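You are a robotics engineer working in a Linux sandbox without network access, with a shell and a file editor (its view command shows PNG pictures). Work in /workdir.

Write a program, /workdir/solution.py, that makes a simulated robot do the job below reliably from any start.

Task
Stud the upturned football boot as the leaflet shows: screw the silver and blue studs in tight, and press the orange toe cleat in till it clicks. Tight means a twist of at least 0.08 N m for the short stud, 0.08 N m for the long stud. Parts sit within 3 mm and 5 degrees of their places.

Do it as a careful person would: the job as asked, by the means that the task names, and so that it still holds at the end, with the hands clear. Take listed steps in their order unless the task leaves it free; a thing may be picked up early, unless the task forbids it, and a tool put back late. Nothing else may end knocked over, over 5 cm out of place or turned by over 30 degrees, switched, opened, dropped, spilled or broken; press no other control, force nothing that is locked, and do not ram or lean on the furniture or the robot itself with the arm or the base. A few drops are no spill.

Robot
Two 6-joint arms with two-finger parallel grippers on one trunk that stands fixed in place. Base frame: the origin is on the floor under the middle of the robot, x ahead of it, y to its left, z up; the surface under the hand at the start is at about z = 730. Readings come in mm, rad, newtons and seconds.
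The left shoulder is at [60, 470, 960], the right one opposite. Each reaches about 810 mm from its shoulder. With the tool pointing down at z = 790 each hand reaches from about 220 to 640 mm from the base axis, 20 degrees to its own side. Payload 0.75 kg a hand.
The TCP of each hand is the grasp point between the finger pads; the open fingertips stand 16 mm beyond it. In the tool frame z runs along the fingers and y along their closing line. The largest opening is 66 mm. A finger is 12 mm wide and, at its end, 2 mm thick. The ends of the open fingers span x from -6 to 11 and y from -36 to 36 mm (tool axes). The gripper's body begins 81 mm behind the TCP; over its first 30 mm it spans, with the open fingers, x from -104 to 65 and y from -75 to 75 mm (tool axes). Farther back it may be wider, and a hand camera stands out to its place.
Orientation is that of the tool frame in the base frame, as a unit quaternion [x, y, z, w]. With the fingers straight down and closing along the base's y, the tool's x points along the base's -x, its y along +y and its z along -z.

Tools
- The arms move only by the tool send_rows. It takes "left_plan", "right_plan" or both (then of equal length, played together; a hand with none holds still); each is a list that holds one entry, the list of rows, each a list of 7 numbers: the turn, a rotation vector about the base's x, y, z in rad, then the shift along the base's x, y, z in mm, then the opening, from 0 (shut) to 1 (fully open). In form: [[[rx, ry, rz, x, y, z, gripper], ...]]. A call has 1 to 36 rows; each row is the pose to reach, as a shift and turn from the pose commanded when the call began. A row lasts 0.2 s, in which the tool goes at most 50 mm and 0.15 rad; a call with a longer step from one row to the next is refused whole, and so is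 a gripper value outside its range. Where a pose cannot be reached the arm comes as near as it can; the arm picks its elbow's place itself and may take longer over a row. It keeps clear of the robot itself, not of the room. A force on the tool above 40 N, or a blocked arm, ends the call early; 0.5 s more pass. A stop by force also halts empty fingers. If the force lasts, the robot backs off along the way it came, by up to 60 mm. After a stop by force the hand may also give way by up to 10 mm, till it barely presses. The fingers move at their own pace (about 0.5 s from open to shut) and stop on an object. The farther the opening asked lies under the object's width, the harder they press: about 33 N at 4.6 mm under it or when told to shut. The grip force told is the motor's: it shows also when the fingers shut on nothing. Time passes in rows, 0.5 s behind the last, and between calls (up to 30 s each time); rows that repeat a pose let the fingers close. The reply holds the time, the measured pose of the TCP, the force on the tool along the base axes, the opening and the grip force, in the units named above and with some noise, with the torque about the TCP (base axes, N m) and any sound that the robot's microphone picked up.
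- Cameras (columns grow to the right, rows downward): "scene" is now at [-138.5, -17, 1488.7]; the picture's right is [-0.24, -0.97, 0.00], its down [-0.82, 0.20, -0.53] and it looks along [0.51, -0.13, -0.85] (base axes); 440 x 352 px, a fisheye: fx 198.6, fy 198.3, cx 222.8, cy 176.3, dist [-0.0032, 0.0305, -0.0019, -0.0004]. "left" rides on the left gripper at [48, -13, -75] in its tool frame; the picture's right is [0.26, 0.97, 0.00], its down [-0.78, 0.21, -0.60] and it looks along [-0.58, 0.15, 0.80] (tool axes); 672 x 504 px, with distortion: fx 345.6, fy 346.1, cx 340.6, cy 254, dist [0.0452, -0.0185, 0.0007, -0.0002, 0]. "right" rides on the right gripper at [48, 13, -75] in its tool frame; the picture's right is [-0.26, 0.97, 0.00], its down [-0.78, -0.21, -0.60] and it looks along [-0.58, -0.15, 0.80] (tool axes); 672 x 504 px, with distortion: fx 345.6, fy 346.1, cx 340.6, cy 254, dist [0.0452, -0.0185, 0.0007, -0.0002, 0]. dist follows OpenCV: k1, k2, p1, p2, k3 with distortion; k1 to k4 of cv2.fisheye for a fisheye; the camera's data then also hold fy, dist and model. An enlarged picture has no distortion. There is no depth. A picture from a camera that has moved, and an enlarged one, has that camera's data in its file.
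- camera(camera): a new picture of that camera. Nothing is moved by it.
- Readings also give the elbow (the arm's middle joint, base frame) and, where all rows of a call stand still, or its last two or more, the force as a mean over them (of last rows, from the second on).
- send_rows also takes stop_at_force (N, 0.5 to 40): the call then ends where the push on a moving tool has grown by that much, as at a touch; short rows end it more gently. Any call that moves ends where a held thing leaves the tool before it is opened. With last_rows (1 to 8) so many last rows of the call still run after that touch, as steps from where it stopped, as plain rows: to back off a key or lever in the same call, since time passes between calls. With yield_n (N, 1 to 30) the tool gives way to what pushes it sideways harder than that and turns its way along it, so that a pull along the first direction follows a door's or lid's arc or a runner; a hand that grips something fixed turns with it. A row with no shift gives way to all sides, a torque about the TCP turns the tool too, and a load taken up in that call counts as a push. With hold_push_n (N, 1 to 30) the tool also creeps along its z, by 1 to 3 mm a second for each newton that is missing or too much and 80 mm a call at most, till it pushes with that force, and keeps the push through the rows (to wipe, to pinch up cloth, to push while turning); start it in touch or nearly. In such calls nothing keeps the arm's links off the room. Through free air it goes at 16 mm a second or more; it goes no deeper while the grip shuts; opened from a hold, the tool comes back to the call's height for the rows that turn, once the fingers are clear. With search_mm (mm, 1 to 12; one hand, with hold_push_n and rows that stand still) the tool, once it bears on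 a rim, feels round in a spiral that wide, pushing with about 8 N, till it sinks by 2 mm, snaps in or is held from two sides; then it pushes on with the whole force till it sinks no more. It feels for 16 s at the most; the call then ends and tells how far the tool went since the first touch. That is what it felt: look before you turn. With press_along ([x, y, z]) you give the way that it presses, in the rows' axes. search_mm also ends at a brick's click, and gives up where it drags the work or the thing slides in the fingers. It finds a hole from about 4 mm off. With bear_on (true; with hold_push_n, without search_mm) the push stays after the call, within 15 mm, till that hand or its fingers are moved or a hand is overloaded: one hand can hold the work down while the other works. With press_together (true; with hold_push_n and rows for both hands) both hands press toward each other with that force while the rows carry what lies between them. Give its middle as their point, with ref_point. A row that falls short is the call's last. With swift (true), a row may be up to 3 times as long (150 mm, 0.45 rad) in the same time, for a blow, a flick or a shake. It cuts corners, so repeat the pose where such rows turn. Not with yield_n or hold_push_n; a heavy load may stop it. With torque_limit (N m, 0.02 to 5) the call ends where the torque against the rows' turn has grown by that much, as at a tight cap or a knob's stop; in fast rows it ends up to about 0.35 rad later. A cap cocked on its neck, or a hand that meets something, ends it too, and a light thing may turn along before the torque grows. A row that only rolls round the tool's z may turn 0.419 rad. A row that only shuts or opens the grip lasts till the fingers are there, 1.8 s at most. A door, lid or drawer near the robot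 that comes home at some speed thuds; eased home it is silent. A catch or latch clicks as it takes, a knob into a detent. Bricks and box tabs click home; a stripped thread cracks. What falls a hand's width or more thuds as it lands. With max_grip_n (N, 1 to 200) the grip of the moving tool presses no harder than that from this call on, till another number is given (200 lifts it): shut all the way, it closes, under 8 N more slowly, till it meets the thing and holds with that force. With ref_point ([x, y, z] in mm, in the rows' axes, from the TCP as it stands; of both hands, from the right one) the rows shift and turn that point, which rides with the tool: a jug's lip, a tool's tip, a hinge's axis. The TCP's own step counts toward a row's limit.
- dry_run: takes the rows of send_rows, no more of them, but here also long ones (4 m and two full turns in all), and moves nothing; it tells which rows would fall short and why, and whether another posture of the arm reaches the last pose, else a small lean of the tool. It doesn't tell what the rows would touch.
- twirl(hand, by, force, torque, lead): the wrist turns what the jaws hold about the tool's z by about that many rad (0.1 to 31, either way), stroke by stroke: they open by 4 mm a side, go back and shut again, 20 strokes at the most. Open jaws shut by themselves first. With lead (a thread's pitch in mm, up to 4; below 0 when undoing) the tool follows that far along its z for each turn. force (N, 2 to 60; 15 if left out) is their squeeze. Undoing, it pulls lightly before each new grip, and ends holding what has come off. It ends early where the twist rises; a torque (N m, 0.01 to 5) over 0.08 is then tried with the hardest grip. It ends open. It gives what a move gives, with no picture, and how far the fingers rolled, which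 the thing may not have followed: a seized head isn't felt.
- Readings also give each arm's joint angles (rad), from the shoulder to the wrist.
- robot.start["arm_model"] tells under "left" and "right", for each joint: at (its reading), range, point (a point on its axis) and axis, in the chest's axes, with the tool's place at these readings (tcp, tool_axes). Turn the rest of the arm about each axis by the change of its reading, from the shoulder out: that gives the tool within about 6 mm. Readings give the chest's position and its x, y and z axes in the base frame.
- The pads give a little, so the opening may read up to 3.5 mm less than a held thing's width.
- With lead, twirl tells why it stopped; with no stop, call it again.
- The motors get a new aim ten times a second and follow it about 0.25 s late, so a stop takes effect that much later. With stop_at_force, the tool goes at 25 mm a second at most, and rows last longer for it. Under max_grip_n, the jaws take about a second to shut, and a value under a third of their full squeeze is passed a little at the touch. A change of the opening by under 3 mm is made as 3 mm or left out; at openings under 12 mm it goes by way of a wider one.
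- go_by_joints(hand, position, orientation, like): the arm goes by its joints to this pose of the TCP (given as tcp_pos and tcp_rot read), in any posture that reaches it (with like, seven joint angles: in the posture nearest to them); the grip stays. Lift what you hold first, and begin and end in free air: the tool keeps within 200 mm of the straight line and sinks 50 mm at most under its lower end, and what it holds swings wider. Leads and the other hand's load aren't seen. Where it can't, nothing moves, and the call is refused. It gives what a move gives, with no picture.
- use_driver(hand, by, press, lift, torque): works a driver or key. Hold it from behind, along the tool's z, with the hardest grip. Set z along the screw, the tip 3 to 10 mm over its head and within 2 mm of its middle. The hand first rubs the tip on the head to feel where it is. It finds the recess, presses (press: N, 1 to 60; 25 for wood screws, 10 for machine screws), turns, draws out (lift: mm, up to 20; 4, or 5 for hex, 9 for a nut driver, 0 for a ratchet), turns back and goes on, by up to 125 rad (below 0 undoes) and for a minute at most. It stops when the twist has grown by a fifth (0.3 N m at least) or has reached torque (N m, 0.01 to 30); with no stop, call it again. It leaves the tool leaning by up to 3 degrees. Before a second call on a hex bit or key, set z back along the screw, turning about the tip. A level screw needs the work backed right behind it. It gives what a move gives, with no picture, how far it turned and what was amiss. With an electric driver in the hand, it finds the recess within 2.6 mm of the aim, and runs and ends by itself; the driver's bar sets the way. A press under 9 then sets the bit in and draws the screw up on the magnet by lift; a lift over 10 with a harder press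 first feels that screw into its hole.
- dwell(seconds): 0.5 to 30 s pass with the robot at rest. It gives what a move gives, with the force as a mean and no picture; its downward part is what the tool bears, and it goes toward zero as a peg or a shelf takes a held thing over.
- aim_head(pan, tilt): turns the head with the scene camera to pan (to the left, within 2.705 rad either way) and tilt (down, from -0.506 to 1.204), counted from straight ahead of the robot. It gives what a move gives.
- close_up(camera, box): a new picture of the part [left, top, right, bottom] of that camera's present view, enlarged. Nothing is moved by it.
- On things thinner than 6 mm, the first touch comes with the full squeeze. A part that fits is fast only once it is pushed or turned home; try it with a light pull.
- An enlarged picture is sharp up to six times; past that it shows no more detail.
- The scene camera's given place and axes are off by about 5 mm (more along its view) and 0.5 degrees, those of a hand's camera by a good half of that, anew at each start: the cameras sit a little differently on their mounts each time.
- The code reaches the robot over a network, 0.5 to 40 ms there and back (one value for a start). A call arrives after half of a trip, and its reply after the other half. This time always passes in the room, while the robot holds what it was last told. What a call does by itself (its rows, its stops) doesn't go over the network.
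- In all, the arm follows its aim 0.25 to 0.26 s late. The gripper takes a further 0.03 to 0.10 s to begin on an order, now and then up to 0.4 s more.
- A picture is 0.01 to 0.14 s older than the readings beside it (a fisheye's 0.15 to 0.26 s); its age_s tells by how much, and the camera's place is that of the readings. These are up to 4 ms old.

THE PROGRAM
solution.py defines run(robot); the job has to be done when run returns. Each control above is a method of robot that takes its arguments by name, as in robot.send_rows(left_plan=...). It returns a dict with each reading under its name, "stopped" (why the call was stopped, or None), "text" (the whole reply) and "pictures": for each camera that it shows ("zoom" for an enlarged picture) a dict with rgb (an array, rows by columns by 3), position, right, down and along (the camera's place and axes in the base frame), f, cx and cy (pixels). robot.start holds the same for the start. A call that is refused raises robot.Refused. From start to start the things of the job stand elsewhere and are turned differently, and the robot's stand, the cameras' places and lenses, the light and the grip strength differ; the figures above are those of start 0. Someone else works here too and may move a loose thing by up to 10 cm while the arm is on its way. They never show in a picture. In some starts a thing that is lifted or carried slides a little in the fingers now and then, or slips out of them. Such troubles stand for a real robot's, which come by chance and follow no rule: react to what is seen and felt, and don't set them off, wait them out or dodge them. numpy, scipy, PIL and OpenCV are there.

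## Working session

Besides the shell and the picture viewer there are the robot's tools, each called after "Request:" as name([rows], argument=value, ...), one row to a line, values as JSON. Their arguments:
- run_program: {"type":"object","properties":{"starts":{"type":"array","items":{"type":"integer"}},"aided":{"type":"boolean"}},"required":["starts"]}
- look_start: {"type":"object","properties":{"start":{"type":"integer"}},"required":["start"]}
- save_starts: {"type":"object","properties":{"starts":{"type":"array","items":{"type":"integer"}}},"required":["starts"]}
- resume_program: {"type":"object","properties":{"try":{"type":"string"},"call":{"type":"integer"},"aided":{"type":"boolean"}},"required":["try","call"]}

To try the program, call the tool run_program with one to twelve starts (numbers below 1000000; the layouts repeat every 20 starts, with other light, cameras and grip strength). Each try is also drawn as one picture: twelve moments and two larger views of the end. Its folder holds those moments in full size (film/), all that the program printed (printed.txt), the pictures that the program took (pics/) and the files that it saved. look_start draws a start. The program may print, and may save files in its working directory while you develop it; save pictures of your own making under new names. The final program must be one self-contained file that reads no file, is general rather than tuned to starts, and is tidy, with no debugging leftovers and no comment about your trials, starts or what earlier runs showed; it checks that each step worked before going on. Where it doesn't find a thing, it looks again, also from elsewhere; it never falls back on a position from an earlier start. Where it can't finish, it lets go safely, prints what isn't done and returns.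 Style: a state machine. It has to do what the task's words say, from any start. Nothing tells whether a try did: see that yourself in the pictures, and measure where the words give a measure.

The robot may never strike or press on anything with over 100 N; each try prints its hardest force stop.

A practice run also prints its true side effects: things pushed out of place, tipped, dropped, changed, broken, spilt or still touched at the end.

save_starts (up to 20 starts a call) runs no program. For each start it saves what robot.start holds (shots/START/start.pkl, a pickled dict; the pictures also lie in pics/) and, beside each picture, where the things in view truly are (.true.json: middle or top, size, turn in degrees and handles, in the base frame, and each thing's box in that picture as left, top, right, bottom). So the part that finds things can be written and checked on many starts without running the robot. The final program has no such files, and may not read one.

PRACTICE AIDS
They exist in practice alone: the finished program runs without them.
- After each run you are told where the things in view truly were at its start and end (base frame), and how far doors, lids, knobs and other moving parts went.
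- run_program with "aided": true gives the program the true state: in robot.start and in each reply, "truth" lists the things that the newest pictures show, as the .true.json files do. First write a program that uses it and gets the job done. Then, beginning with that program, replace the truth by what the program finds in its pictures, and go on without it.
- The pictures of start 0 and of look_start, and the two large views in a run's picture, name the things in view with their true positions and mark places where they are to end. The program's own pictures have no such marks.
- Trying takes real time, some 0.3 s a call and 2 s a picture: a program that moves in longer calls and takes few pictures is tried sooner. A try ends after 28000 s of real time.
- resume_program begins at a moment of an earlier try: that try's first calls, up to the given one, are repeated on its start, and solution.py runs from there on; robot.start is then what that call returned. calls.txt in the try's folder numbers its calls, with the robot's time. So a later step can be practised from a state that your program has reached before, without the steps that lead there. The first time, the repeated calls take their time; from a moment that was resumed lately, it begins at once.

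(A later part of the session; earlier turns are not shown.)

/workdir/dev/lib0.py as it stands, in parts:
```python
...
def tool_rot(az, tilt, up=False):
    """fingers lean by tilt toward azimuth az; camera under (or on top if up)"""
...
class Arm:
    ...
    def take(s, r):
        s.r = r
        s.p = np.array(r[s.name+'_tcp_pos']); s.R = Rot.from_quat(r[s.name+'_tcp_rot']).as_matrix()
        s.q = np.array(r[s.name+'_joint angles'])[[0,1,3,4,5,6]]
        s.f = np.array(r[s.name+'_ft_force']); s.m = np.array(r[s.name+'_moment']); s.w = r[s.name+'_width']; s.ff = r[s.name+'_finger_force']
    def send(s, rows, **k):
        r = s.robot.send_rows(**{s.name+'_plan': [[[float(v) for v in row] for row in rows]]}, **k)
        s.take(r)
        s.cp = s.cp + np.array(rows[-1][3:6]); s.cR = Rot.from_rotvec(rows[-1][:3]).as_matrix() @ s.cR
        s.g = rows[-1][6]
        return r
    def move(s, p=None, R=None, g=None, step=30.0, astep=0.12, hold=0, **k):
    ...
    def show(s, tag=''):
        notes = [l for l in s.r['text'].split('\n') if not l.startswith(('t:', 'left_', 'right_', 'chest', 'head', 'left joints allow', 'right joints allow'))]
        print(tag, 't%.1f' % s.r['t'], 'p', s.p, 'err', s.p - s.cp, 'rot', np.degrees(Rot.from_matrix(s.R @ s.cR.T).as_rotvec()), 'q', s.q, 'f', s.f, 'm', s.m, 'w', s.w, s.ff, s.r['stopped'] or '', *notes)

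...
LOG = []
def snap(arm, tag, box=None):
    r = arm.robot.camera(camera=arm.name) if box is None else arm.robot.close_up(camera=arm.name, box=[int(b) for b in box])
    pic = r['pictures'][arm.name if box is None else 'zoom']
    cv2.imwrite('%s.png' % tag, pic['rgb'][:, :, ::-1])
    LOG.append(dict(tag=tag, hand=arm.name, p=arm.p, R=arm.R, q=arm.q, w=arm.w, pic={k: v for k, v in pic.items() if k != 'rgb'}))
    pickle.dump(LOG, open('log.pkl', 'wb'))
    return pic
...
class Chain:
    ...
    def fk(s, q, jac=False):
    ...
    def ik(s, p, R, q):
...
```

```bash
cd /workdir && python3 -c "
import pickle,numpy as np
np.set_printoptions(precision=1,suppress=True,linewidth=200,sign=' ')
L=pickle.load(open('runs/006_start0/id.pkl','rb'))
q0=L[1][2]; print(np.round(q0,2).tolist())
for tag,t,qc,qm,q,cp,p,f,m in L[1:70]:
    print('%-8s'%tag.replace(' ','')[:8],'qc',np.round((qc-q0)*1e3).astype(int),'e',(qm-qc)*1e3,'p',p-L[1][5],'f',np.round(f).astype(int))
"
```

```text
[0.76, 0.93, 0.8, 0.05, 0.45, -0.06]
go       qc [ 0  0  0  0  0  0] e [ -2.6  -3.1  27.   33.4  -3.9 -35.1] p [-3.5  2.  -9.3] f [-10   9   0]
dwell    qc [ 0  0  0  0  0  0] e [ -4.1   3.3  17.4  45.3  -5.1 -43.6] p [-2.3  1.  -9.3] f [-10   9   1]
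dwell    qc [ 0  0  0  0  0  0] e [ -4.3   3.7  16.9  45.6  -7.5 -45. ] p [-1.9  0.9 -9. ] f [-8  8  1]
dwell    qc [ 0  0  0  0  0  0] e [ -4.5   4.8  14.4  45.5  -6.1 -45. ] p [-1.7  0.8 -8.9] f [-7  6  1]
(0,0,3)  qc [ 0 -3 -5 -1  8  1] e [ -4.4   8.8  14.5  45.7  -7.7 -44.1] p [-1.7  0.7 -8.6] f [-11  10  -1]
(0,0,3)  qc [  0  -5 -10  -1  15   2] e [ -4.5  10.7  17.7  44.  -11.8 -45.1] p [-1.6  0.9 -7.8] f [-10  10  -1]
(0,0,3)  qc [  0  -8 -15  -2  23   2] e [ -4.   14.   20.   39.8 -14.4 -40.9] p [-1.7  1.  -7.9] f [ 1 -1  0]
(0,0,3)  qc [  0 -10 -21  -3  31   3] e [ -4.1  16.1  26.1  41.2 -15.7 -43.1] p [-2.4  1.5 -9. ] f [-3  2  0]
(0,0,3)  qc [  0 -12 -27  -3  39   4] e [ -4.4  18.6  28.2  40.5 -13.9 -41.7] p [-2.7  2.  -9.1] f [-6  5 -2]
(0,0,3)  qc [  0 -14 -33  -4  47   5] e [ -4.2  19.1  29.7  39.1 -15.2 -39.6] p [-2.7  2.  -7. ] f [-6  5 -3]
(0,0,3)  qc [  0 -16 -39  -5  56   5] e [ -4.   22.4  24.3  34.4 -10.1 -34.9] p [-2.4  1.9 -4.8] f [-6  5 -3]
(0,0,3)  qc [  0 -18 -46  -5  64   6] e [ -4.   24.3  21.3  33.7  -9.  -34.1] p [-2.1  1.6 -2. ] f [-6  5 -3]
(0,0,3)  qc [  0 -20 -53  -6  72   7] e [ -3.6  24.9  30.2  29.9 -16.6 -29.5] p [-2.3  2.  -2.3] f [-3  3 -3]
(0,0,3)  qc [  0 -21 -60  -6  81   7] e [ -3.4  26.3  33.7  29.6 -14.  -29.2] p [-3.   2.4 -2.4] f [-2  3 -2]
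(0,0,3)  qc [  0 -23 -67  -7  90   8] e [ -4.1  30.1  28.4  35.8 -13.3 -36.4] p [-2.5  1.7  0.2] f [-4  4 -4]
(0,0,3)  qc [  0 -24 -75  -8  99   9] e [ -3.3  29.8  38.3  29.4 -22.1 -29. ] p [-2.7  2.   0.2] f [ 2  0 -4]
dwell    qc [  0 -24 -75  -8  99   9] e [ -4.1  27.2  34.4  34.  -16.8 -33.2] p [-2.6  2.   3.1] f [-2  1 -4]
(0,0,-3) qc [  0 -23 -67  -7  90   8] e [ -3.6  24.9  28.7  29.  -12.7 -27.5] p [-2.3  1.9  3.7] f [  9 -10   0]
(0,0,-3) qc [  0 -21 -60  -6  81   7] e [ -4.2  24.9  17.7  32.1  -4.7 -30.4] p [-1.8  1.5  4.5] f [ 2 -2  0]
(0,0,-3) qc [  0 -20 -53  -6  72   7] e [ -3.9  20.8  17.2  30.6  -9.5 -29.2] p [-1.3  1.1  5.5] f [ 8 -9  1]
(0,0,-3) qc [  0 -18 -46  -5  64   6] e [ -4.4  19.7   9.2  35.5  -2.9 -35.5] p [-1.1  0.7  6. ] f [ 8 -7  2]
(0,0,-3) qc [  0 -16 -39  -5  56   5] e [ -4.3  19.5   9.3  34.6  -0.8 -32.1] p [-1.3  1.   2.7] f [ 3 -4  0]
(0,0,-3) qc [  0 -14 -33  -4  47   5] e [ -4.6  14.1  17.3  37.   -9.7 -35.5] p [-1.3  1.2  1.5] f [ 8 -7  0]
(0,0,-3) qc [  0 -12 -27  -3  39   4] e [ -3.9  12.9  11.1  30.5  -3.5 -30.4] p [-1.1  1.1  1.2] f [ 7 -6  2]
(0,0,-3) qc [  0 -10 -21  -3  31   3] e [ -4.9  10.3  11.4  36.9  -2.6 -36.6] p [-1.1  1.3 -0.2] f [ 7 -6  2]
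(0,0,-3) qc [  0  -8 -16  -2  23   2] e [ -4.7   7.1  11.8  39.1  -4.5 -39.1] p [-1.1  1.  -0.7] f [ 6 -5  3]
(0,0,-3) qc [  0  -5 -10  -1  15   2] e [ -4.    4.9  19.6  33.8 -10.  -33.4] p [-1.5  1.5 -4.8] f [ 5 -5  2]
(0,0,-3) qc [ 0 -3 -5 -1  8  1] e [ -4.5   2.1  17.5  39.9  -7.6 -41. ] p [-1.5  1.3 -5.1] f [ 5 -4  2]
(0,0,-3) qc [ 0  0  0  0  0  0] e [ -5.4   0.2  13.7  44.8  -5.  -46. ] p [-1.1  1.2 -5.4] f [ 4 -4  3]
(0,0,-3) qc [ 0  3  5  1 -8 -1] e [ -5.   -3.8  22.2  42.8  -9.1 -42. ] p [-1.7  1.8 -8.7] f [ 4 -3  2]
(0,0,-3) qc [  0   6   9   1 -15  -2] e [ -4.7  -5.6  15.7  38.2  -2.9 -36.1] p [-1.3  1.6 -8.4] f [ 0  0  2]
(0,0,-3) qc [  0   9  14   2 -22  -2] e [ -5.2  -8.5  16.7  43.1  -6.5 -42.2] p [-1.   1.4 -9.1] f [ 3 -3  3]
(0,0,-3) qc [  0  12  18   3 -30  -3] e [ -5.5  -7.8  13.7  44.   -4.1 -43.3] p [ -0.7   1.4 -11.6] f [ 1 -2  3]
dwell    qc [  0  12  18   3 -30  -3] e [ -5.2  -7.7  19.4  43.4  -9.2 -42.1] p [ -1.1   1.6 -13.5] f [ 1  1  2]
(0,0,3)  qc [  0   9  14   2 -22  -2] e [ -4.8  -3.3  20.8  40.3 -12.8 -39.6] p [ -1.1   1.6 -13.8] f [-1  1  0]
(0,0,3)  qc [  0   6   9   1 -15  -2] e [ -4.4   2.   20.6  40.5  -8.6 -39.2] p [ -1.9   1.7 -15.3] f [-10  11  -1]
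(0,0,3)  qc [ 0  3  5  1 -8 -1] e [ -4.8   3.8  21.7  43.  -10.9 -43.4] p [ -1.8   1.7 -13.7] f [-4  4  0]
(0,0,3)  qc [ 0  0  0  0  0  0] e [ -4.4   7.3  23.8  40.1 -11.8 -40.1] p [ -2.1   1.9 -14.1] f [-5  3  0]
(0,0,3)  qc [ 0 -3 -5 -1  8  1] e [ -4.6  10.6  25.   40.  -11.2 -41.1] p [ -2.3   2.2 -14.2] f [-8  7 -1]
(0,0,3)  qc [  0  -5 -10  -1  15   2] e [ -4.9  13.3  23.7  41.6  -8.4 -41.3] p [ -2.4   2.3 -13. ] f [-8  7 -2]
(0,0,3)  qc [  0  -8 -15  -2  23   2] e [ -4.6  14.5  26.   37.1 -11.4 -37.9] p [ -2.3   2.4 -11.5] f [-7  7 -2]
(0,0,3)  qc [  0 -10 -21  -3  31   3] e [ -5.1  18.6  14.5  42.5  -4.9 -44.1] p [-1.7  1.4 -7.3] f [-8  6 -2]
(0,0,3)  qc [  0 -12 -27  -3  39   4] e [ -4.9  20.5  19.4  42.9  -9.2 -43.4] p [-2.   1.5 -7.2] f [-8  6 -2]
(0,0,3)  qc [  0 -14 -33  -4  47   5] e [ -4.6  22.7  22.5  39.1 -11.5 -39.7] p [-2.1  1.7 -6.9] f [-6  5 -4]
(0,0,3)  qc [  0 -16 -39  -5  56   5] e [ -4.2  23.2  29.3  36.6 -16.6 -37.8] p [-2.4  2.  -6.6] f [-6  5 -4]
(0,0,3)  qc [  0 -18 -46  -5  64   6] e [ -5.2  25.1  19.8  36.5  -9.  -37.9] p [-1.5  1.9 -1.9] f [-6  6 -3]
(0,0,3)  qc [  0 -20 -53  -6  72   7] e [ -4.3  27.7  11.   32.6  -4.5 -33.9] p [-1.1  1.   2.5] f [-6  5 -2]
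(0,0,3)  qc [  0 -21 -60  -6  81   7] e [ -4.7  28.9  11.3  32.8  -6.1 -34.3] p [-0.8  1.   4.7] f [-3  3 -2]
dwell    qc [  0 -21 -60  -6  81   7] e [ -4.5  27.8  10.3  33.8  -7.4 -33.5] p [-0.7  0.6  6.2] f [ 0  1 -2]
(1.4,1.4 qc [ -3 -21 -60  -1  81   1] e [ -2.5  28.5   8.1  29.5  -5.2 -28. ] p [ 0.   1.2  6.3] f [-1  1 -2]
(1.4,1.4 qc [ -7 -21 -61   5  82  -6] e [ -2.6  28.2   8.8  35.4  -6.3 -34.8] p [ 1.1  2.2  6.5] f [ 3 -4 -1]
(1.4,1.4 qc [-10 -20 -62  10  82 -13] e [ -1.   27.2  10.1  27.9  -6.6 -26.6] p [ 2.1  3.4  6.6] f [ 4 -5 -1]
(1.4,1.4 qc [-14 -20 -63  16  83 -20] e [ -2.8  26.   11.8  34.1  -7.3 -32.3] p [ 3.9  5.4  6.9] f [ 7 -7 -1]
(1.4,1.4 qc [-17 -19 -64  21  84 -26] e [ -2.6  25.6  12.8  33.9  -7.9 -32.2] p [ 5.2  6.8  6.8] f [ 1 -2 -2]
(1.4,1.4 qc [-21 -19 -65  27  85 -33] e [ -1.4  24.6  17.   30.6  -7.6 -30.3] p [ 5.7  8.2  5.6] f [ 6 -6  0]
(1.4,1.4 qc [-24 -18 -66  32  85 -40] e [ -3.7  24.1  17.1  32.5  -7.3 -31.7] p [  8.1  10.7   5.9] f [10 -9  0]
(1.4,1.4 qc [-28 -18 -67  37  86 -46] e [ -2.   25.1  15.1  29.6  -6.4 -28.3] p [  9.   11.3   5.9] f [ 1 -2 -2]
(1.4,1.4 qc [-31 -17 -68  43  87 -53] e [ -1.5  22.3  24.1  34.3  -8.7 -30.3] p [  9.1  12.8   4.3] f [ 11 -10   0]
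(1.4,1.4 qc [-35 -16 -70  48  88 -59] e [ -1.7  20.5  27.5  34.8 -12.7 -32.1] p [ 10.6  14.3   4.7] f [-2  0 -2]
dwell    qc [-35 -16 -70  48  88 -59] e [ -1.9  19.9  24.7  32.  -11.5 -28.3] p [ 11.1  14.4   6.2] f [-1  0 -1]
(-1.4,-1 qc [-31 -17 -68  43  87 -53] e [ -5.3  21.1  21.2  35.   -8.  -35.1] p [ 11.2  14.5   6.4] f [-6  5 -3]
(-1.4,-1 qc [-28 -18 -67  37  86 -46] e [ -7.   22.6  16.9  35.6  -5.5 -34.7] p [ 10.8  13.7   6.9] f [-7  6 -2]
(-1.4,-1 qc [-24 -18 -66  32  85 -40] e [ -7.   21.5  18.3  35.9  -6.  -34.9] p [  9.3  12.4   7.1] f [ 2 -3 -1]
(-1.4,-1 qc [-21 -19 -65  27  85 -33] e [ -6.9  22.9  16.6  33.1  -6.6 -35.2] p [  8.3  11.    6.9] f [ 7 -4  0]
(-1.4,-1 qc [-17 -19 -64  21  84 -26] e [ -6.8  22.3  20.   37.8  -8.2 -38. ] p [ 6.3  9.4  6.1] f [12 -9  1]
(-1.4,-1 qc [-14 -20 -63  16  83 -20] e [ -6.5  21.9  20.8  36.   -9.3 -34.6] p [ 4.9  8.   6.1] f [ 5 -4 -1]
(-1.4,-1 qc [-10 -20 -62  10  82 -13] e [ -5.4  22.1  20.2  34.3  -9.1 -32.3] p [ 3.1  6.1  6.2] f [ 4 -3  0]
(-1.4,-1 qc [ -7 -21 -61   5  82  -6] e [ -4.5  20.5  27.4  35.3 -14.5 -34.4] p [ 0.9  4.5  4.9] f [ 12 -10   2]
(-1.4,-1 qc [ -3 -21 -60  -1  81   1] e [ -6.4  21.1  25.9  34.9 -13.  -35.8] p [ 0.5  4.1  4.9] f [ 2 -1 -2]
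```

```bash
cd /workdir && cat >> dev/lib0.py <<'EOF'

def est_q(C, r, hand):
    """joint angles from all the readings together"""
    q0 = np.array(r[hand+'_joint angles'])[[0,1,3,4,5,6]]; p = np.array(r[hand+'_tcp_pos']); R = Rot.from_quat(r[hand+'_tcp_rot']).as_matrix()
    el = np.array(r[hand+'_elbow'])
    p1, R1, J = C.fk(q0, True)
    E = C.pt[2]
    for k in (1, 0): E = C.pt[k] + cv2.Rodrigues(C.ax[k]*(q0[k]-C.q0[k]))[0] @ (E - C.pt[k])
    Je = np.zeros((3, 6))
    for k in (0, 1): Je[:, k] = np.cross(J[3:, k], E - C.pt[1])
    A = np.vstack([J[:3]/0.12, J[3:]/0.0012, Je/0.1, np.eye(6)/0.001])
    b = np.r_[(p-p1)/0.12, cv2.Rodrigues(R @ R1.T)[0].ravel()/0.0012, (el-E)/0.1, np.zeros(6)]
    return q0 + np.linalg.lstsq(A, b, rcond=None)[0]
def send_q(A, C, qs, g=None, **k):
    rows = []
    for q in qs:
        p, R = C.fk(q)
        rows.append(list(Rot.from_matrix(R @ A.cR.T).as_rotvec()) + list(p - A.cp) + [A.g if g is None else g])
    return A.send(rows, **k)
def jump(A, p, R):
    r = A.robot.go_by_joints(hand=A.name, position=[float(v) for v in p], orientation=[float(v) for v in Rot.from_matrix(R).as_quat()])
    A.take(r); A.cp, A.cR = np.array(p, float), R.copy()
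    return r
EOF
cat > dev/e4.py <<'EOF'
def run(robot):
    L = Arm(robot, 'left'); C = Chain(robot.start, 'left')
    log = []
    R = tool_rot(-45, 55); p = np.array([590, -40, 930.])
    L.move((450,100,980), tool_rot(-30,30), g=0.4)
    jump(L, p, R); L.show(); print(L.r['text'])
    qc, e = C.ik(p, R, L.q)
    def rec(tag):
        log.append((tag, L.r['t'], qc.copy(), est_q(C, L.r, 'left'), L.q, L.cp, L.p, L.f, L.m))
    rec('go')
    for i in range(4): L.take(robot.dwell(seconds=0.5)); rec('dwell')
    for j, st, n in ((0,0.0015,8),(1,0.004,16),(2,0.004,14),(3,0.005,8),(4,0.003,8),(5,0.005,8)):
        for s in (-1, 1):
            for i in range(n):
                qc[j] += s*st; send_q(L, C, [qc]); rec('j%d' % j)
            for i in range(2): L.take(robot.dwell(seconds=0.5)); rec('d%d' % j)
    pickle.dump(log, open('id.pkl', 'wb'))
EOF
cat dev/lib0.py dev/e4.py > solution.py
```

```text
(no output)
```

Request:
run_program(starts=[0], aided=true)

```text
start 0: the program ran to its end; ended at 121 s after 154 calls; force stops 0; side effects: none; picture: runs/007_start0/film.png
truly, at the start (base frame, mm): short stud middle [485.0, 255.0, 754.0], turned -90.0 degrees; short stud middle [533.0, 255.0, 754.0], turned -90.0 degrees; short stud middle [581.0, 255.0, 754.0], turned -90.0 degrees; short stud middle [629.0, 255.0, 754.0], turned -90.0 degrees; new footbed middle [572.0, -760.0, 748.0], turned 0.0 degrees
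truly, at the end (base frame, mm): short stud middle [485.0, 255.0, 754.0], turned -90.0 degrees; short stud middle [533.0, 255.0, 754.0], turned -90.0 degrees; short stud middle [581.0, 255.0, 754.0], turned -90.0 degrees; short stud middle [629.0, 255.0, 754.0], turned -90.0 degrees; leaflet middle [818.0, 23.0, 863.0], turned -87.0 degrees; new footbed middle [572.0, -760.0, 748.0], turned 0.0 degrees
 t3.5 p [586.  -37.8 915.6] err [ -4.    2.2 -14.4] rot [ 1.4   1.51 -0.26] q [ 0.76  0.94  0.82  0.05  0.47 -0.06] f [-10.    9.5   0.4] m [ 0.15  0.14 -0.04] w 26.0 0.0 
t: 3.5
left_tcp_pos: [586.0, -37.8, 915.6]
left_tcp_rot: [0.344, 0.826, -0.172, 0.411]
left_ft_force: [-10.0, 9.5, 0.4]
left_moment: [0.15, 0.14, -0.04]
left_width: 26.0
left_finger_force: 0.0
left_joint angles: [0.761, 0.935, 0.0, 0.819, 0.052, 0.466, -0.063]
left_elbow: [260.1, 278.9, 1089.9]
right_tcp_pos: [336.5, -707.9, 1064.6]
right_tcp_rot: [0.0, 1.0, 0.011, -0.013]
right_ft_force: [-0.5, -0.7, 0.7]
right_moment: [0.07, 0.08, -0.03]
right_width: 66.0
right_finger_force: 0.1
right_joint angles: [-0.71, 0.04, 0.0, 1.506, 0.0, 1.63, -0.71]
right_elbow: [113.9, -516.9, 1257.0]
chest position: [0.1, 0.0, 960.0]
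chest axes: [[1.0, 0.0, 0.0], [0.0, 1.0, 0.0], [0.0, 0.0, 1.0]]
head pan, tilt: [-0.243, 1.014]
```

```bash
cd /workdir && python3 -c "
import pickle,numpy as np
np.set_printoptions(precision=1,suppress=True,linewidth=250,sign=' ')
L=pickle.load(open('runs/007_start0/id.pkl','rb'))
q0=L[0][2]
for l in L[:5]: print(l[0],(l[3]-q0)*1e3,l[6]-l[5])
for j in range(6):
    S=[l for l in L if l[0][1:]==str(j)]
    print('joint',j); print(' c',np.array([(l[2]-q0)[j]*1e3 for l in S])); print(' m',np.array([(l[3]-q0)[j]*1e3 for l in S]))
    print(' others err mean',np.mean([l[3]-l[2] for l in S],0)*1e3,'ptp',np.ptp([l[3]-l[2] for l in S],axis=0)*1e3)
"
```

```text
go [ 0.9  8.1 14.   5.8 13.8 -6.9] [ -4.    2.2 -14.4]
dwell [ 0.4 11.7  8.5  8.6 12.6 -7.8] [ -3.4   1.5 -14.4]
dwell [ 0.2 11.9  8.   9.  12.  -7.2] [ -3.2   1.5 -14.2]
dwell [ 0.1 11.9  7.5  9.  11.7 -7.2] [ -3.    1.4 -14. ]
dwell [-0.  12.1  6.9  9.  11.6 -6.7] [ -2.9   1.4 -13.9]
joint 0
 c [ -1.5  -3.   -4.5  -6.   -7.5  -9.  -10.5 -12.  -12.  -12.  -10.5  -9.   -7.5  -6.   -4.5  -3.   -1.5   0.    0.    0. ]
 m [ -1.1  -1.   -1.   -3.8  -4.7  -7.   -7.4 -10.  -10.1 -10.1 -10.1 -10.1  -8.5  -7.6  -7.5  -4.5  -4.1  -1.9  -1.1  -0.9]
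 others err mean [ 0.4 17.3  0.9 -3.1  8.7  2.2] ptp [  6.5   7.    9.4  24.4   8.4  21.2]
joint 1
 c [ -4.  -8. -12. -16. -20. -24. -28. -32. -36. -40. -44. -48. -52. -56. -60. -64. -64. -64. -60. -56. -52. -48. -44. -40. -36. -32. -28. -24. -20. -16. -12.  -8.  -4.   0.   0.   0.]
 m [19.2 19.2 19.3 19.2 19.1 19.2 18.8 18.3 16.8 14.4 12.2  6.3  4.9  4.6  1.3 -6.1 -6.3 -6.7 -8.8 -9.1 -9.2 -9.2 -9.1 -9.2 -9.2 -9.4 -9.5 -5.3 -2.6  0.6  3.8  4.8  6.1 12.  12.1 12.2]
 others err mean [-0.8 36.3  2.   3.3  4.2 -4.8] ptp [  1.1  51.2  18.5  25.   19.9  24.9]
joint 2
 c [ -4.  -8. -12. -16. -20. -24. -28. -32. -36. -40. -44. -48. -52. -56. -56. -56. -52. -48. -44. -40. -36. -32. -28. -24. -20. -16. -12.  -8.  -4.   0.   0.   0.]
 m [  4.2   4.2  -3.7  -4.1 -11.4 -19.3 -25.8 -25.4 -25.5 -25.4 -25.6 -41.3 -40.7 -40.8 -41.8 -41.9 -41.2 -38.3 -37.6 -33.6 -24.7 -24.3 -23.9 -21.1 -13.   -7.5  -6.3  -6.2   4.8   6.4   6.4   4.8]
 others err mean [-0.9 14.8  8.6  4.2  2.7 -6. ] ptp [  1.5   4.4  16.6  22.6  13.5  25.4]
joint 3
 c [ -5. -10. -15. -20. -25. -30. -35. -40. -40. -40. -35. -30. -25. -20. -15. -10.  -5.   0.   0.   0.]
 m [  1.7  -2.9 -15.8 -13.5 -22.8 -30.6 -30.6 -45.2 -45.1 -44.9 -45.  -36.7 -31.  -31.  -16.9 -15.3 -15.3   0.6   1.9   3.2]
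 others err mean [-0.  17.5 11.5 -1.8  1.   1.6] ptp [  1.4   4.1  10.5  18.1   9.   10.8]
joint 4
 c [ -3.  -6.  -9. -12. -15. -18. -21. -24. -24. -24. -21. -18. -15. -12.  -9.  -6.  -3.   0.   0.   0.]
 m [  7.1  -5.3  -4.7  -4.6  -8.5  -9.3  -9.8 -22.4 -22.6 -22.9 -22.1 -22.3 -22.5 -12.7 -13.   -1.6   0.1  -1.7  -1.9  -1.9]
 others err mean [-0.3 19.5  8.2  2.   1.9 -2. ] ptp [  0.5   0.7   5.4   8.   18.7   3.8]
joint 5
 c [ -5. -10. -15. -20. -25. -30. -35. -40. -40. -40. -35. -30. -25. -20. -15. -10.  -5.  -0.  -0.  -0.]
 m [  2.    2.3  -8.8 -10.6 -20.8 -25.4 -46.8 -46.7 -46.7 -46.7 -47.2 -30.  -26.3 -30.6 -13.9 -13.9 -14.2   7.    4.6   4.6]
 others err mean [-0.9 21.   5.8  0.3  4.7 -0.4] ptp [  1.2   2.6  11.9  18.5  10.4  24.5]
```

```bash
cd /workdir && python3 -c "
import pickle,numpy as np
np.set_printoptions(precision=1,suppress=True,linewidth=250,sign=' ')
L=pickle.load(open('runs/007_start0/id.pkl','rb'))
q0=L[0][2]
for l in L:
  if l[0][1:] in ('0','5'): print(l[0],'%.1f'%l[1],'m',(l[3]-q0)*1e3,'raw',np.round((l[4]-q0)*1e3).astype(int),'err',l[6]-l[5],'f',l[7],np.round(l[8]*100).astype(int))
"
```

```text
j0 8.3 m [ -1.1  12.1   6.5  11.7  11.8 -10.5] raw [ -2  12   6  12  12 -10] err [ -3.1   1.  -13.7] f [-9.2  8.3  1.3] [11  6 -1]
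j0 9.0 m [-1.  15.8 -1.5 -8.5 12.   5.7] raw [-2 17 -3 -9 12  5] err [ -1.7   0.7 -12.9] f [-11.5  11.2   0.4] [-12  -5   2]
j0 9.7 m [-1.  15.8 -1.5 -9.7 11.6  6.9] raw [-2 17 -3 -9 12  7] err [ -2.4  -0.1 -12.9] f [-6.9  5.8  1.4] [ 4  0  2]
j0 10.4 m [-3.8 16.  -1.7 -4.4 11.9  0.1] raw [-4 17 -3 -4 12  0] err [ -2.2   0.3 -12.9] f [ 3.  -2.6  1.7] [15 14 -6]
j0 11.1 m [-4.7 16.1 -1.5 -2.9 11.7 -2.5] raw [-5 17 -3 -2 12 -3] err [ -2.4   0.  -13.1] f [-2.6  1.3  0.9] [ 7  4 -2]
j0 11.8 m [-7.  16.4 -1.5  2.5 11.6 -7.3] raw [-7 17 -3  1 12 -7] err [ -2.7  -0.4 -13.3] f [-3.8  3.2  0.1] [ 1 -5 -2]
j0 12.5 m [-7.4 16.5 -1.2  2.5 10.9 -0.2] raw [-7 17 -3  1 11  0] err [ -3.1  -0.9 -13.4] f [-1.5  1.2  1.5] [  4  10   1]
j0 13.2 m [-10.   16.6  -1.2   2.5  11.3   0.5] raw [-11  17  -3   3  12   0] err [ -2.3  -0.1 -13.6] f [-5.4  4.3  0.3] [ 7 -2 -3]
d0 14.3 m [-10.1  16.7  -0.9   2.5  10.5   0.5] raw [-11  17  -3   3  11   0] err [ -2.2  -0.1 -13.7] f [-6.   4.6 -0.7] [ 5 -5  1]
d0 15.3 m [-10.1  18.1  -2.7   2.1  10.8   0.6] raw [-11  17  -3   3  11   0] err [ -2.1   0.  -13.8] f [-5.2  3.5  0.6] [ 3 -2  6]
j0 16.0 m [-10.1  18.3  -2.9   2.3  10.8   0.2] raw [-11  19  -3   3  11   0] err [ -1.3   0.8 -13.8] f [-2.1  2.4  1.5] [ 2  9 -2]
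j0 16.7 m [-10.1  18.3  -2.6  -2.3  10.8   4.6] raw [-11  19  -3  -2  11   4] err [ -0.4   1.9 -14. ] f [ 2.  -0.8  1.8] [  7  12   1]
j0 17.4 m [-8.5 18.5 -2.4 -4.  10.6  8.5] raw [-9 19 -3 -4 11  9] err [ -0.4   1.8 -14.2] f [ 5.3 -4.2  2.4] [11 18 -5]
j0 18.1 m [-7.6 18.   3.6 -3.3  4.3  0. ] raw [-7 19  4 -4  4  0] err [ -0.6   2.3 -15.5] f [ 5.3 -5.4  0.8] [19 13 -4]
j0 18.8 m [-7.5 18.2  4.  -3.2  4.1  0. ] raw [-7 19  4 -4  4  0] err [  0.1   3.  -15.8] f [-2.8  2.6  1.1] [ 1 -1 -2]
j0 19.5 m [-4.5 18.7  4.3 -6.3  3.8  1.7] raw [-5 19  4 -6  4  2] err [ -0.3   2.7 -16.3] f [ 1.3 -0.7  0.9] [ 5 11 -3]
j0 20.2 m [-4.1 18.6  4.9 -7.6  3.9  3.9] raw [-4 19  6 -8  4  4] err [  0.2   3.3 -16.4] f [-0.1  0.3  0.2] [  5  11   4]
j0 20.9 m [ -1.9  18.6   5.2 -11.1   3.9  10.6] raw [ -2  19   6 -13   4  11] err [ -0.2   3.  -16.6] f [ 1.8 -0.3  0.5] [ 1  7 -1]
d0 22.0 m [ -1.1  19.    5.2 -12.7   3.8  10.6] raw [ -2  19   6 -13   4  11] err [ -0.3   2.9 -16.9] f [ 1.6 -1.   1.1] [  2  11   2]
d0 23.0 m [ -0.9  19.1   5.5 -12.6   3.7  10.6] raw [ -2  19   6 -13   4  11] err [ -0.4   2.8 -17.1] f [ 0.6 -0.7  0.7] [ 3  8  0]
j5 106.3 m [-0.7 20.   8.6 -7.6  1.3  2. ] raw [ 0 21  8 -8  2  2] err [ -0.9   2.5 -18.9] f [-5.1  7.3 -1.1] [-16 -12   6]
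j5 107.0 m [-0.6 20.1  7.9 -8.2  2.   2.3] raw [ 0 21  6 -9  2  2] err [ -0.9   2.5 -18.8] f [-5.6  6.8 -0.3] [-14 -11   4]
j5 107.8 m [-0.5 20.2  4.1 -5.5  8.5 -8.8] raw [ 0 21  2 -6  9 -9] err [ -1.2   2.3 -18.2] f [-10.1  10.4  -1.4] [-10 -18   2]
j5 108.5 m [ -0.4  20.2   3.9  -4.1   8.5 -10.6] raw [  0  21   2  -4   9 -10] err [ -1.3   2.1 -18.1] f [-4.3  3.6 -0.8] [ -7 -10   2]
j5 109.2 m [ -0.4  20.2  10.6  -3.4  -0.2 -20.8] raw [  0  21   9  -4   0 -21] err [ -1.4   2.1 -19.7] f [ 6.5 -6.2  1.3] [13 16 -7]
j5 109.9 m [ -0.3  20.2  10.7  -1.5   0.1 -25.4] raw [  0  21   9  -2   0 -26] err [ -1.6   2.  -19.8] f [ 3.6 -4.5  0.4] [10  6 -4]
j5 110.6 m [ -0.9  20.   11.4  10.2   3.1 -46.8] raw [ -2  21  11  10   4 -47] err [ -2.3   1.9 -20.4] f [ 0.5 -0.8 -0.1] [ -9 -20   0]
j5 111.3 m [ -1.   20.2  10.7  10.3   6.2 -46.7] raw [ -2  21   9  10   7 -47] err [ -2.5   2.1 -20.8] f [-7.8  6.6 -1.9] [-17 -12   5]
d5 112.3 m [ -1.   20.1  10.2  10.2   6.2 -46.7] raw [ -2  21   9  10   7 -47] err [ -2.4   2.1 -20.5] f [-6.1  6.9 -1. ] [-12 -11  -3]
d5 113.3 m [ -1.   20.2   9.6  10.2   6.4 -46.7] raw [ -2  21   8  10   7 -47] err [ -2.3   2.  -20.3] f [-7.4  5.9 -1.2] [-12 -12   3]
j5 114.0 m [ -1.1  20.2   9.3   9.9   6.4 -47.2] raw [ -2  21   8  10   7 -47] err [ -2.2   2.  -20.2] f [-6.1  6.2 -0.9] [-11 -11   5]
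j5 114.8 m [ -1.2  20.2   9.2  -2.2   6.3 -30. ] raw [ -2  21   8  -2   7 -30] err [ -1.4   2.9 -20.1] f [-5.   5.1 -0.6] [-10   1   2]
j5 115.7 m [ -0.9  22.4  -0.5  -5.8  10.1 -26.3] raw [ -2  21   1  -6  11 -26] err [ -0.6   2.3 -17.8] f [-3.1  2.8  0.7] [ 11   4   0]
j5 116.4 m [ -1.3  20.4   4.1   8.1  -0.2 -30.6] raw [ -2  21   2   8   0 -31] err [ -0.7   1.1 -16.9] f [ 4.8 -4.9  0.8] [16 12 -4]
j5 117.1 m [ -1.1  22.5   1.4  -0.7   1.9 -13.9] raw [ -2  22   2  -1   2 -14] err [ -0.4   1.6 -17.4] f [-4.5  4.5  0.7] [-14  -9  -1]
j5 117.8 m [ -1.2  22.5   1.4  -0.7   1.8 -13.9] raw [ -2  22   2  -1   2 -14] err [ -0.3   1.6 -17.4] f [-4.2  4.7  1.1] [-14 -10   1]
j5 118.5 m [ -1.6  22.3   1.    2.6   3.4 -14.2] raw [ -2  22   2   3   4 -14] err [ -0.5   1.8 -17.3] f [-2.9  2.3  0.3] [ -6 -16  -1]
j5 119.2 m [-1.2 22.5  0.5 -7.7  8.8  7. ] raw [-2 22  1 -8  9  7] err [ -0.5   2.5 -18.1] f [-6.5  5.9 -0.2] [-5 -3  1]
d5 120.2 m [-1.2 22.5  0.8 -3.8  6.3  4.6] raw [-2 22  1 -4  7  5] err [ -0.5   2.2 -17.9] f [ 0.3 -0.5  1. ] [14 17 -4]
d5 121.2 m [-1.2 22.6  0.9 -3.8  6.3  4.6] raw [-2 22  1 -4  7  5] err [ -0.5   2.2 -18. ] f [-0.5 -0.2  1.5] [18  9 -2]
```

```bash
cd /workdir && cat > dev/t2.py <<'EOF'
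exec(open('dev/lib0.py').read())
st=pickle.load(open('shots/0/start.pkl','rb')); C=Chain(st,'left')
L=pickle.load(open('runs/007_start0/id.pkl','rb'))
E=np.array([l[3]-l[2] for l in L]); T=[]
for l in L:
    p,R,J=C.fk(l[3],True); T.append(J[:3].T@l[7]/1000+J[3:].T@l[8])
T=np.array(T)
for j in range(6):
    a=np.polyfit(E[:,j],T[:,j],1); print(j,'K',a[0],'zero at',-a[1]/a[0]*1e3,'corr',np.corrcoef(E[:,j],T[:,j])[0,1],'T range',T[:,j].min(),T[:,j].max())
for l,t,e in zip(L,T,E):
    if l[0][1:]=='1': print('%.0f:%.2f'%(e[1]*1e3,t[1]),end='  ')
print()
for l,t,e in zip(L,T,E):
    if l[0][1:]=='2': print('%.0f:%.2f'%(e[2]*1e3,t[2]),end='  ')
print(); print(C.fk(L[0][3],True)[2])
EOF
python3 dev/t2.py
```

```text
0 K 120.08641668324512 zero at -0.490033173203478 corr 0.24943427946217922 T range -1.3328847230572691 0.955807944141577
1 K 48.0847892410722 zero at 22.86699375370733 corr 0.5273715331003266 T range -2.121137374723258 3.4106640416579292
2 K 32.2545777028989 zero at -2.5250183662899475 corr 0.11756337509617963 T range -2.6208221941637744 3.099369498138091
3 K 0.6265588650120629 zero at 5.687385022227657 corr 0.07659424081460552 T range -0.13860699547995078 0.1508627025729629
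4 K 94.87193012119708 zero at 1.6056094324287784 corr 0.48947823721345696 T range -1.799685828297862 1.8051645373390668
5 K 0.9687611346821954 zero at -0.9488756495630493 corr 0.17795312771727362 T range -0.0822675950740915 0.07439259937401019
23:1.17  27:-0.04  31:1.74  35:-0.81  39:0.03  43:-0.46  47:0.18  50:-0.26  53:1.26  54:1.99  56:1.61  54:1.44  57:2.06  61:3.23  61:3.41  58:1.21  58:1.26  57:1.02  51:0.58  47:1.50  43:1.82  39:0.69  35:1.34  31:1.51  27:0.96  23:-0.79  18:-1.43  19:0.86  17:-1.48  17:-0.30  16:-0.58  13:-2.12  10:-1.36  12:-1.44  12:-1.43  12:-1.46  
8:-1.88  12:2.19  8:1.61  12:2.34  9:2.56  5:1.29  2:2.54  7:0.70  11:2.09  15:-0.87  18:1.56  7:1.05  11:-1.24  15:2.13  14:2.09  14:-0.11  11:-1.48  10:-1.51  6:-0.68  6:-1.68  11:-1.96  8:-0.77  4:-1.22  3:-1.81  7:-1.73  8:-2.03  6:-1.82  2:-0.50  9:-1.55  6:1.04  6:1.25  5:0.89  
[[-507.97  -32.2  -126.37  -61.24  -93.54    0.01]
 [-525.93   30.72  120.55  -65.39   76.52    0.05]
 [  -0.   -731.17 -454.4     4.48 -159.12   -0.04]
 [   0.      0.69    0.69   -0.71    0.68   -0.56]
 [   0.      0.72    0.72    0.68    0.73    0.57]
 [  -1.      0.      0.      0.18   -0.05    0.6 ]]
```

```bash
cd /workdir && cat > dev/e5.py <<'EOF'
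def run(robot):
    rng = np.random.default_rng(1)
    for name, s in (('left', 1), ('right', -1)):
        A = Arm(robot, name); C = Chain(robot.start, name)
        A.move((400, 260*s, 1000), tool_rot(0, 0), g=1)
        jump(A, (420, 230*s, 990), tool_rot(-20*s, 15))
        cam = np.array([48, -13*s, -75.]); along = np.array([-0.58,0.15*s,0.8]); down = np.array([-0.78,0.21*s,-0.6])
        poses = []
        while len(poses) < 26:
            R = tool_rot(s*rng.uniform(-95, 10), rng.uniform(0, 58)) @ Rot.from_rotvec([0,0,rng.normal(0,0.15)]).as_matrix()
            d = R @ (along - rng.uniform(0.15, 0.5)*down); d /= np.linalg.norm(d)
            p = np.array([562, rng.uniform(-40, 60), 852]) - d*rng.uniform(130, 300) - R @ cam
            if p[2] < 895 or (p + R @ cam)[2] < 905 or p[1]*s < -60 or p[0] > 600: continue
            q, e = C.ik(p, R, [0.7,0.6,1.2,0,0.8,0])
            if e > 0.1 or q[2] < 0.55 or q[4] < 0.3 or abs(q[3]) > 1.6 or abs(q[5]) > 2.5: continue
            poses.append((p, R, q))
        q = A.q
        while poses:
            p, R, q = poses.pop(int(np.argmin([np.abs(x[2]-q).sum()*rng.uniform(1,2) for x in poses])))
            A.move(p + [0,0,15], R, hold=2)
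            snap(A, '%s%02d' % (name, 25-len(poses)))
            LOG[-1].update(qe=est_q(C, A.r, name), qc=C.ik(A.cp, A.cR, A.q)[0], f=A.f, m=A.m)
        A.move((400, 280*s, 1000), tool_rot(0, 0))
    pickle.dump(LOG, open('log.pkl', 'wb')); pickle.dump({k: v for k, v in robot.start.items() if k != 'pictures'}, open('start.pkl', 'wb'))
EOF
cat dev/lib0.py dev/e5.py > solution.py
```

```text
(no output)
```

Request:
run_program(starts=[0,1,2,3], aided=true)

```text
start 0: the program ran to its end; ended at 100 s after 110 calls; force stops 0; side effects: none; picture: runs/008_start0/film.png
truly, at the start (base frame, mm): short stud middle [485.0, 255.0, 754.0], turned -90.0 degrees; short stud middle [533.0, 255.0, 754.0], turned -90.0 degrees; short stud middle [581.0, 255.0, 754.0], turned -90.0 degrees; short stud middle [629.0, 255.0, 754.0], turned -90.0 degrees; new footbed middle [572.0, -760.0, 748.0], turned 0.0 degrees
truly, at the end (base frame, mm): short stud middle [581.0, 255.0, 754.0], turned -90.0 degrees; short stud middle [629.0, 255.0, 754.0], turned -90.0 degrees; long stud middle [509.0, -215.0, 757.0], turned -90.0 degrees; long stud middle [557.0, -215.0, 757.0], turned -90.0 degrees; toe cleat middle [605.0, -215.0, 753.0], turned -90.0 degrees; flaking footbed middle [597.0, -530.0, 732.0], turned 0.0 degrees

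start 1: the program ran to its end; ended at 100 s after 110 calls; force stops 0; side effects: none; picture: runs/008_start1/film.png
truly, at the start (base frame, mm): long stud middle [509.0, -215.0, 757.0], turned -90.0 degrees; long stud middle [557.0, -215.0, 757.0], turned -90.0 degrees; toe cleat middle [605.0, -215.0, 753.0], turned -90.0 degrees; brown tin middle [322.0, 770.0, 740.0], turned -105.0 degrees; brush middle [257.0, 675.0, 741.0], turned 2.0 degrees; laces middle [382.0, 675.0, 739.0], turned -2.0 degrees; black tin middle [232.0, 770.0, 740.0], turned -87.0 degrees; wipes middle [422.0, 770.0, 740.0], turned 3.0 degrees; eraser middle [492.0, 685.0, 739.0], turned -86.0 degrees
truly, at the end (base frame, mm): short stud middle [629.0, 255.0, 754.0], turned -90.0 degrees; long stud middle [509.0, -215.0, 757.0], turned -90.0 degrees; long stud middle [557.0, -215.0, 757.0], turned -90.0 degrees; toe cleat middle [605.0, -215.0, 753.0], turned -90.0 degrees; flaking footbed middle [597.0, -530.0, 732.0], turned 0.0 degrees

start 2: the program ran to its end; ended at 97 s after 110 calls; force stops 0; side effects: none; picture: runs/008_start2/film.png
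truly, at the start (base frame, mm): short stud middle [485.0, 255.0, 754.0], turned -90.0 degrees; short stud middle [533.0, 255.0, 754.0], turned -90.0 degrees; short stud middle [581.0, 255.0, 754.0], turned -90.0 degrees; short stud middle [629.0, 255.0, 754.0], turned -90.0 degrees; long stud middle [509.0, -215.0, 757.0], turned -90.0 degrees; long stud middle [557.0, -215.0, 757.0], turned -90.0 degrees; toe cleat middle [605.0, -215.0, 753.0], turned -90.0 degrees
truly, at the end (base frame, mm): short stud middle [581.0, 255.0, 754.0], turned -90.0 degrees; short stud middle [629.0, 255.0, 754.0], turned -90.0 degrees; long stud middle [509.0, -215.0, 757.0], turned -90.0 degrees; long stud middle [557.0, -215.0, 757.0], turned -90.0 degrees; toe cleat middle [605.0, -215.0, 753.0], turned -90.0 degrees; flaking footbed middle [597.0, -530.0, 732.0], turned 0.0 degrees; laces middle [382.0, 675.0, 739.0], turned -2.0 degrees

start 3: the program ran to its end; ended at 102 s after 110 calls; force stops 0; side effects: none; picture: runs/008_start3/film.png
truly, at the start (base frame, mm): long stud middle [509.0, -215.0, 757.0], turned -90.0 degrees; long stud middle [557.0, -215.0, 757.0], turned -90.0 degrees; toe cleat middle [605.0, -215.0, 753.0], turned -90.0 degrees; brown tin middle [322.0, 770.0, 740.0], turned -105.0 degrees; brush middle [257.0, 675.0, 741.0], turned 2.0 degrees; laces middle [382.0, 675.0, 739.0], turned -2.0 degrees; black tin middle [232.0, 770.0, 740.0], turned -87.0 degrees; wipes middle [422.0, 770.0, 740.0], turned 3.0 degrees; eraser middle [492.0, 685.0, 739.0], turned -86.0 degrees
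truly, at the end (base frame, mm): short stud middle [581.0, 255.0, 754.0], turned -90.0 degrees; short stud middle [629.0, 255.0, 754.0], turned -90.0 degrees; long stud middle [509.0, -215.0, 757.0], turned -90.0 degrees; long stud middle [557.0, -215.0, 757.0], turned -90.0 degrees; toe cleat middle [605.0, -215.0, 753.0], turned -90.0 degrees; flaking footbed middle [597.0, -530.0, 732.0], turned 0.0 degrees; laces middle [382.0, 675.0, 739.0], turned -2.0 degrees; eraser middle [492.0, 685.0, 739.0], turned -86.0 degrees
```

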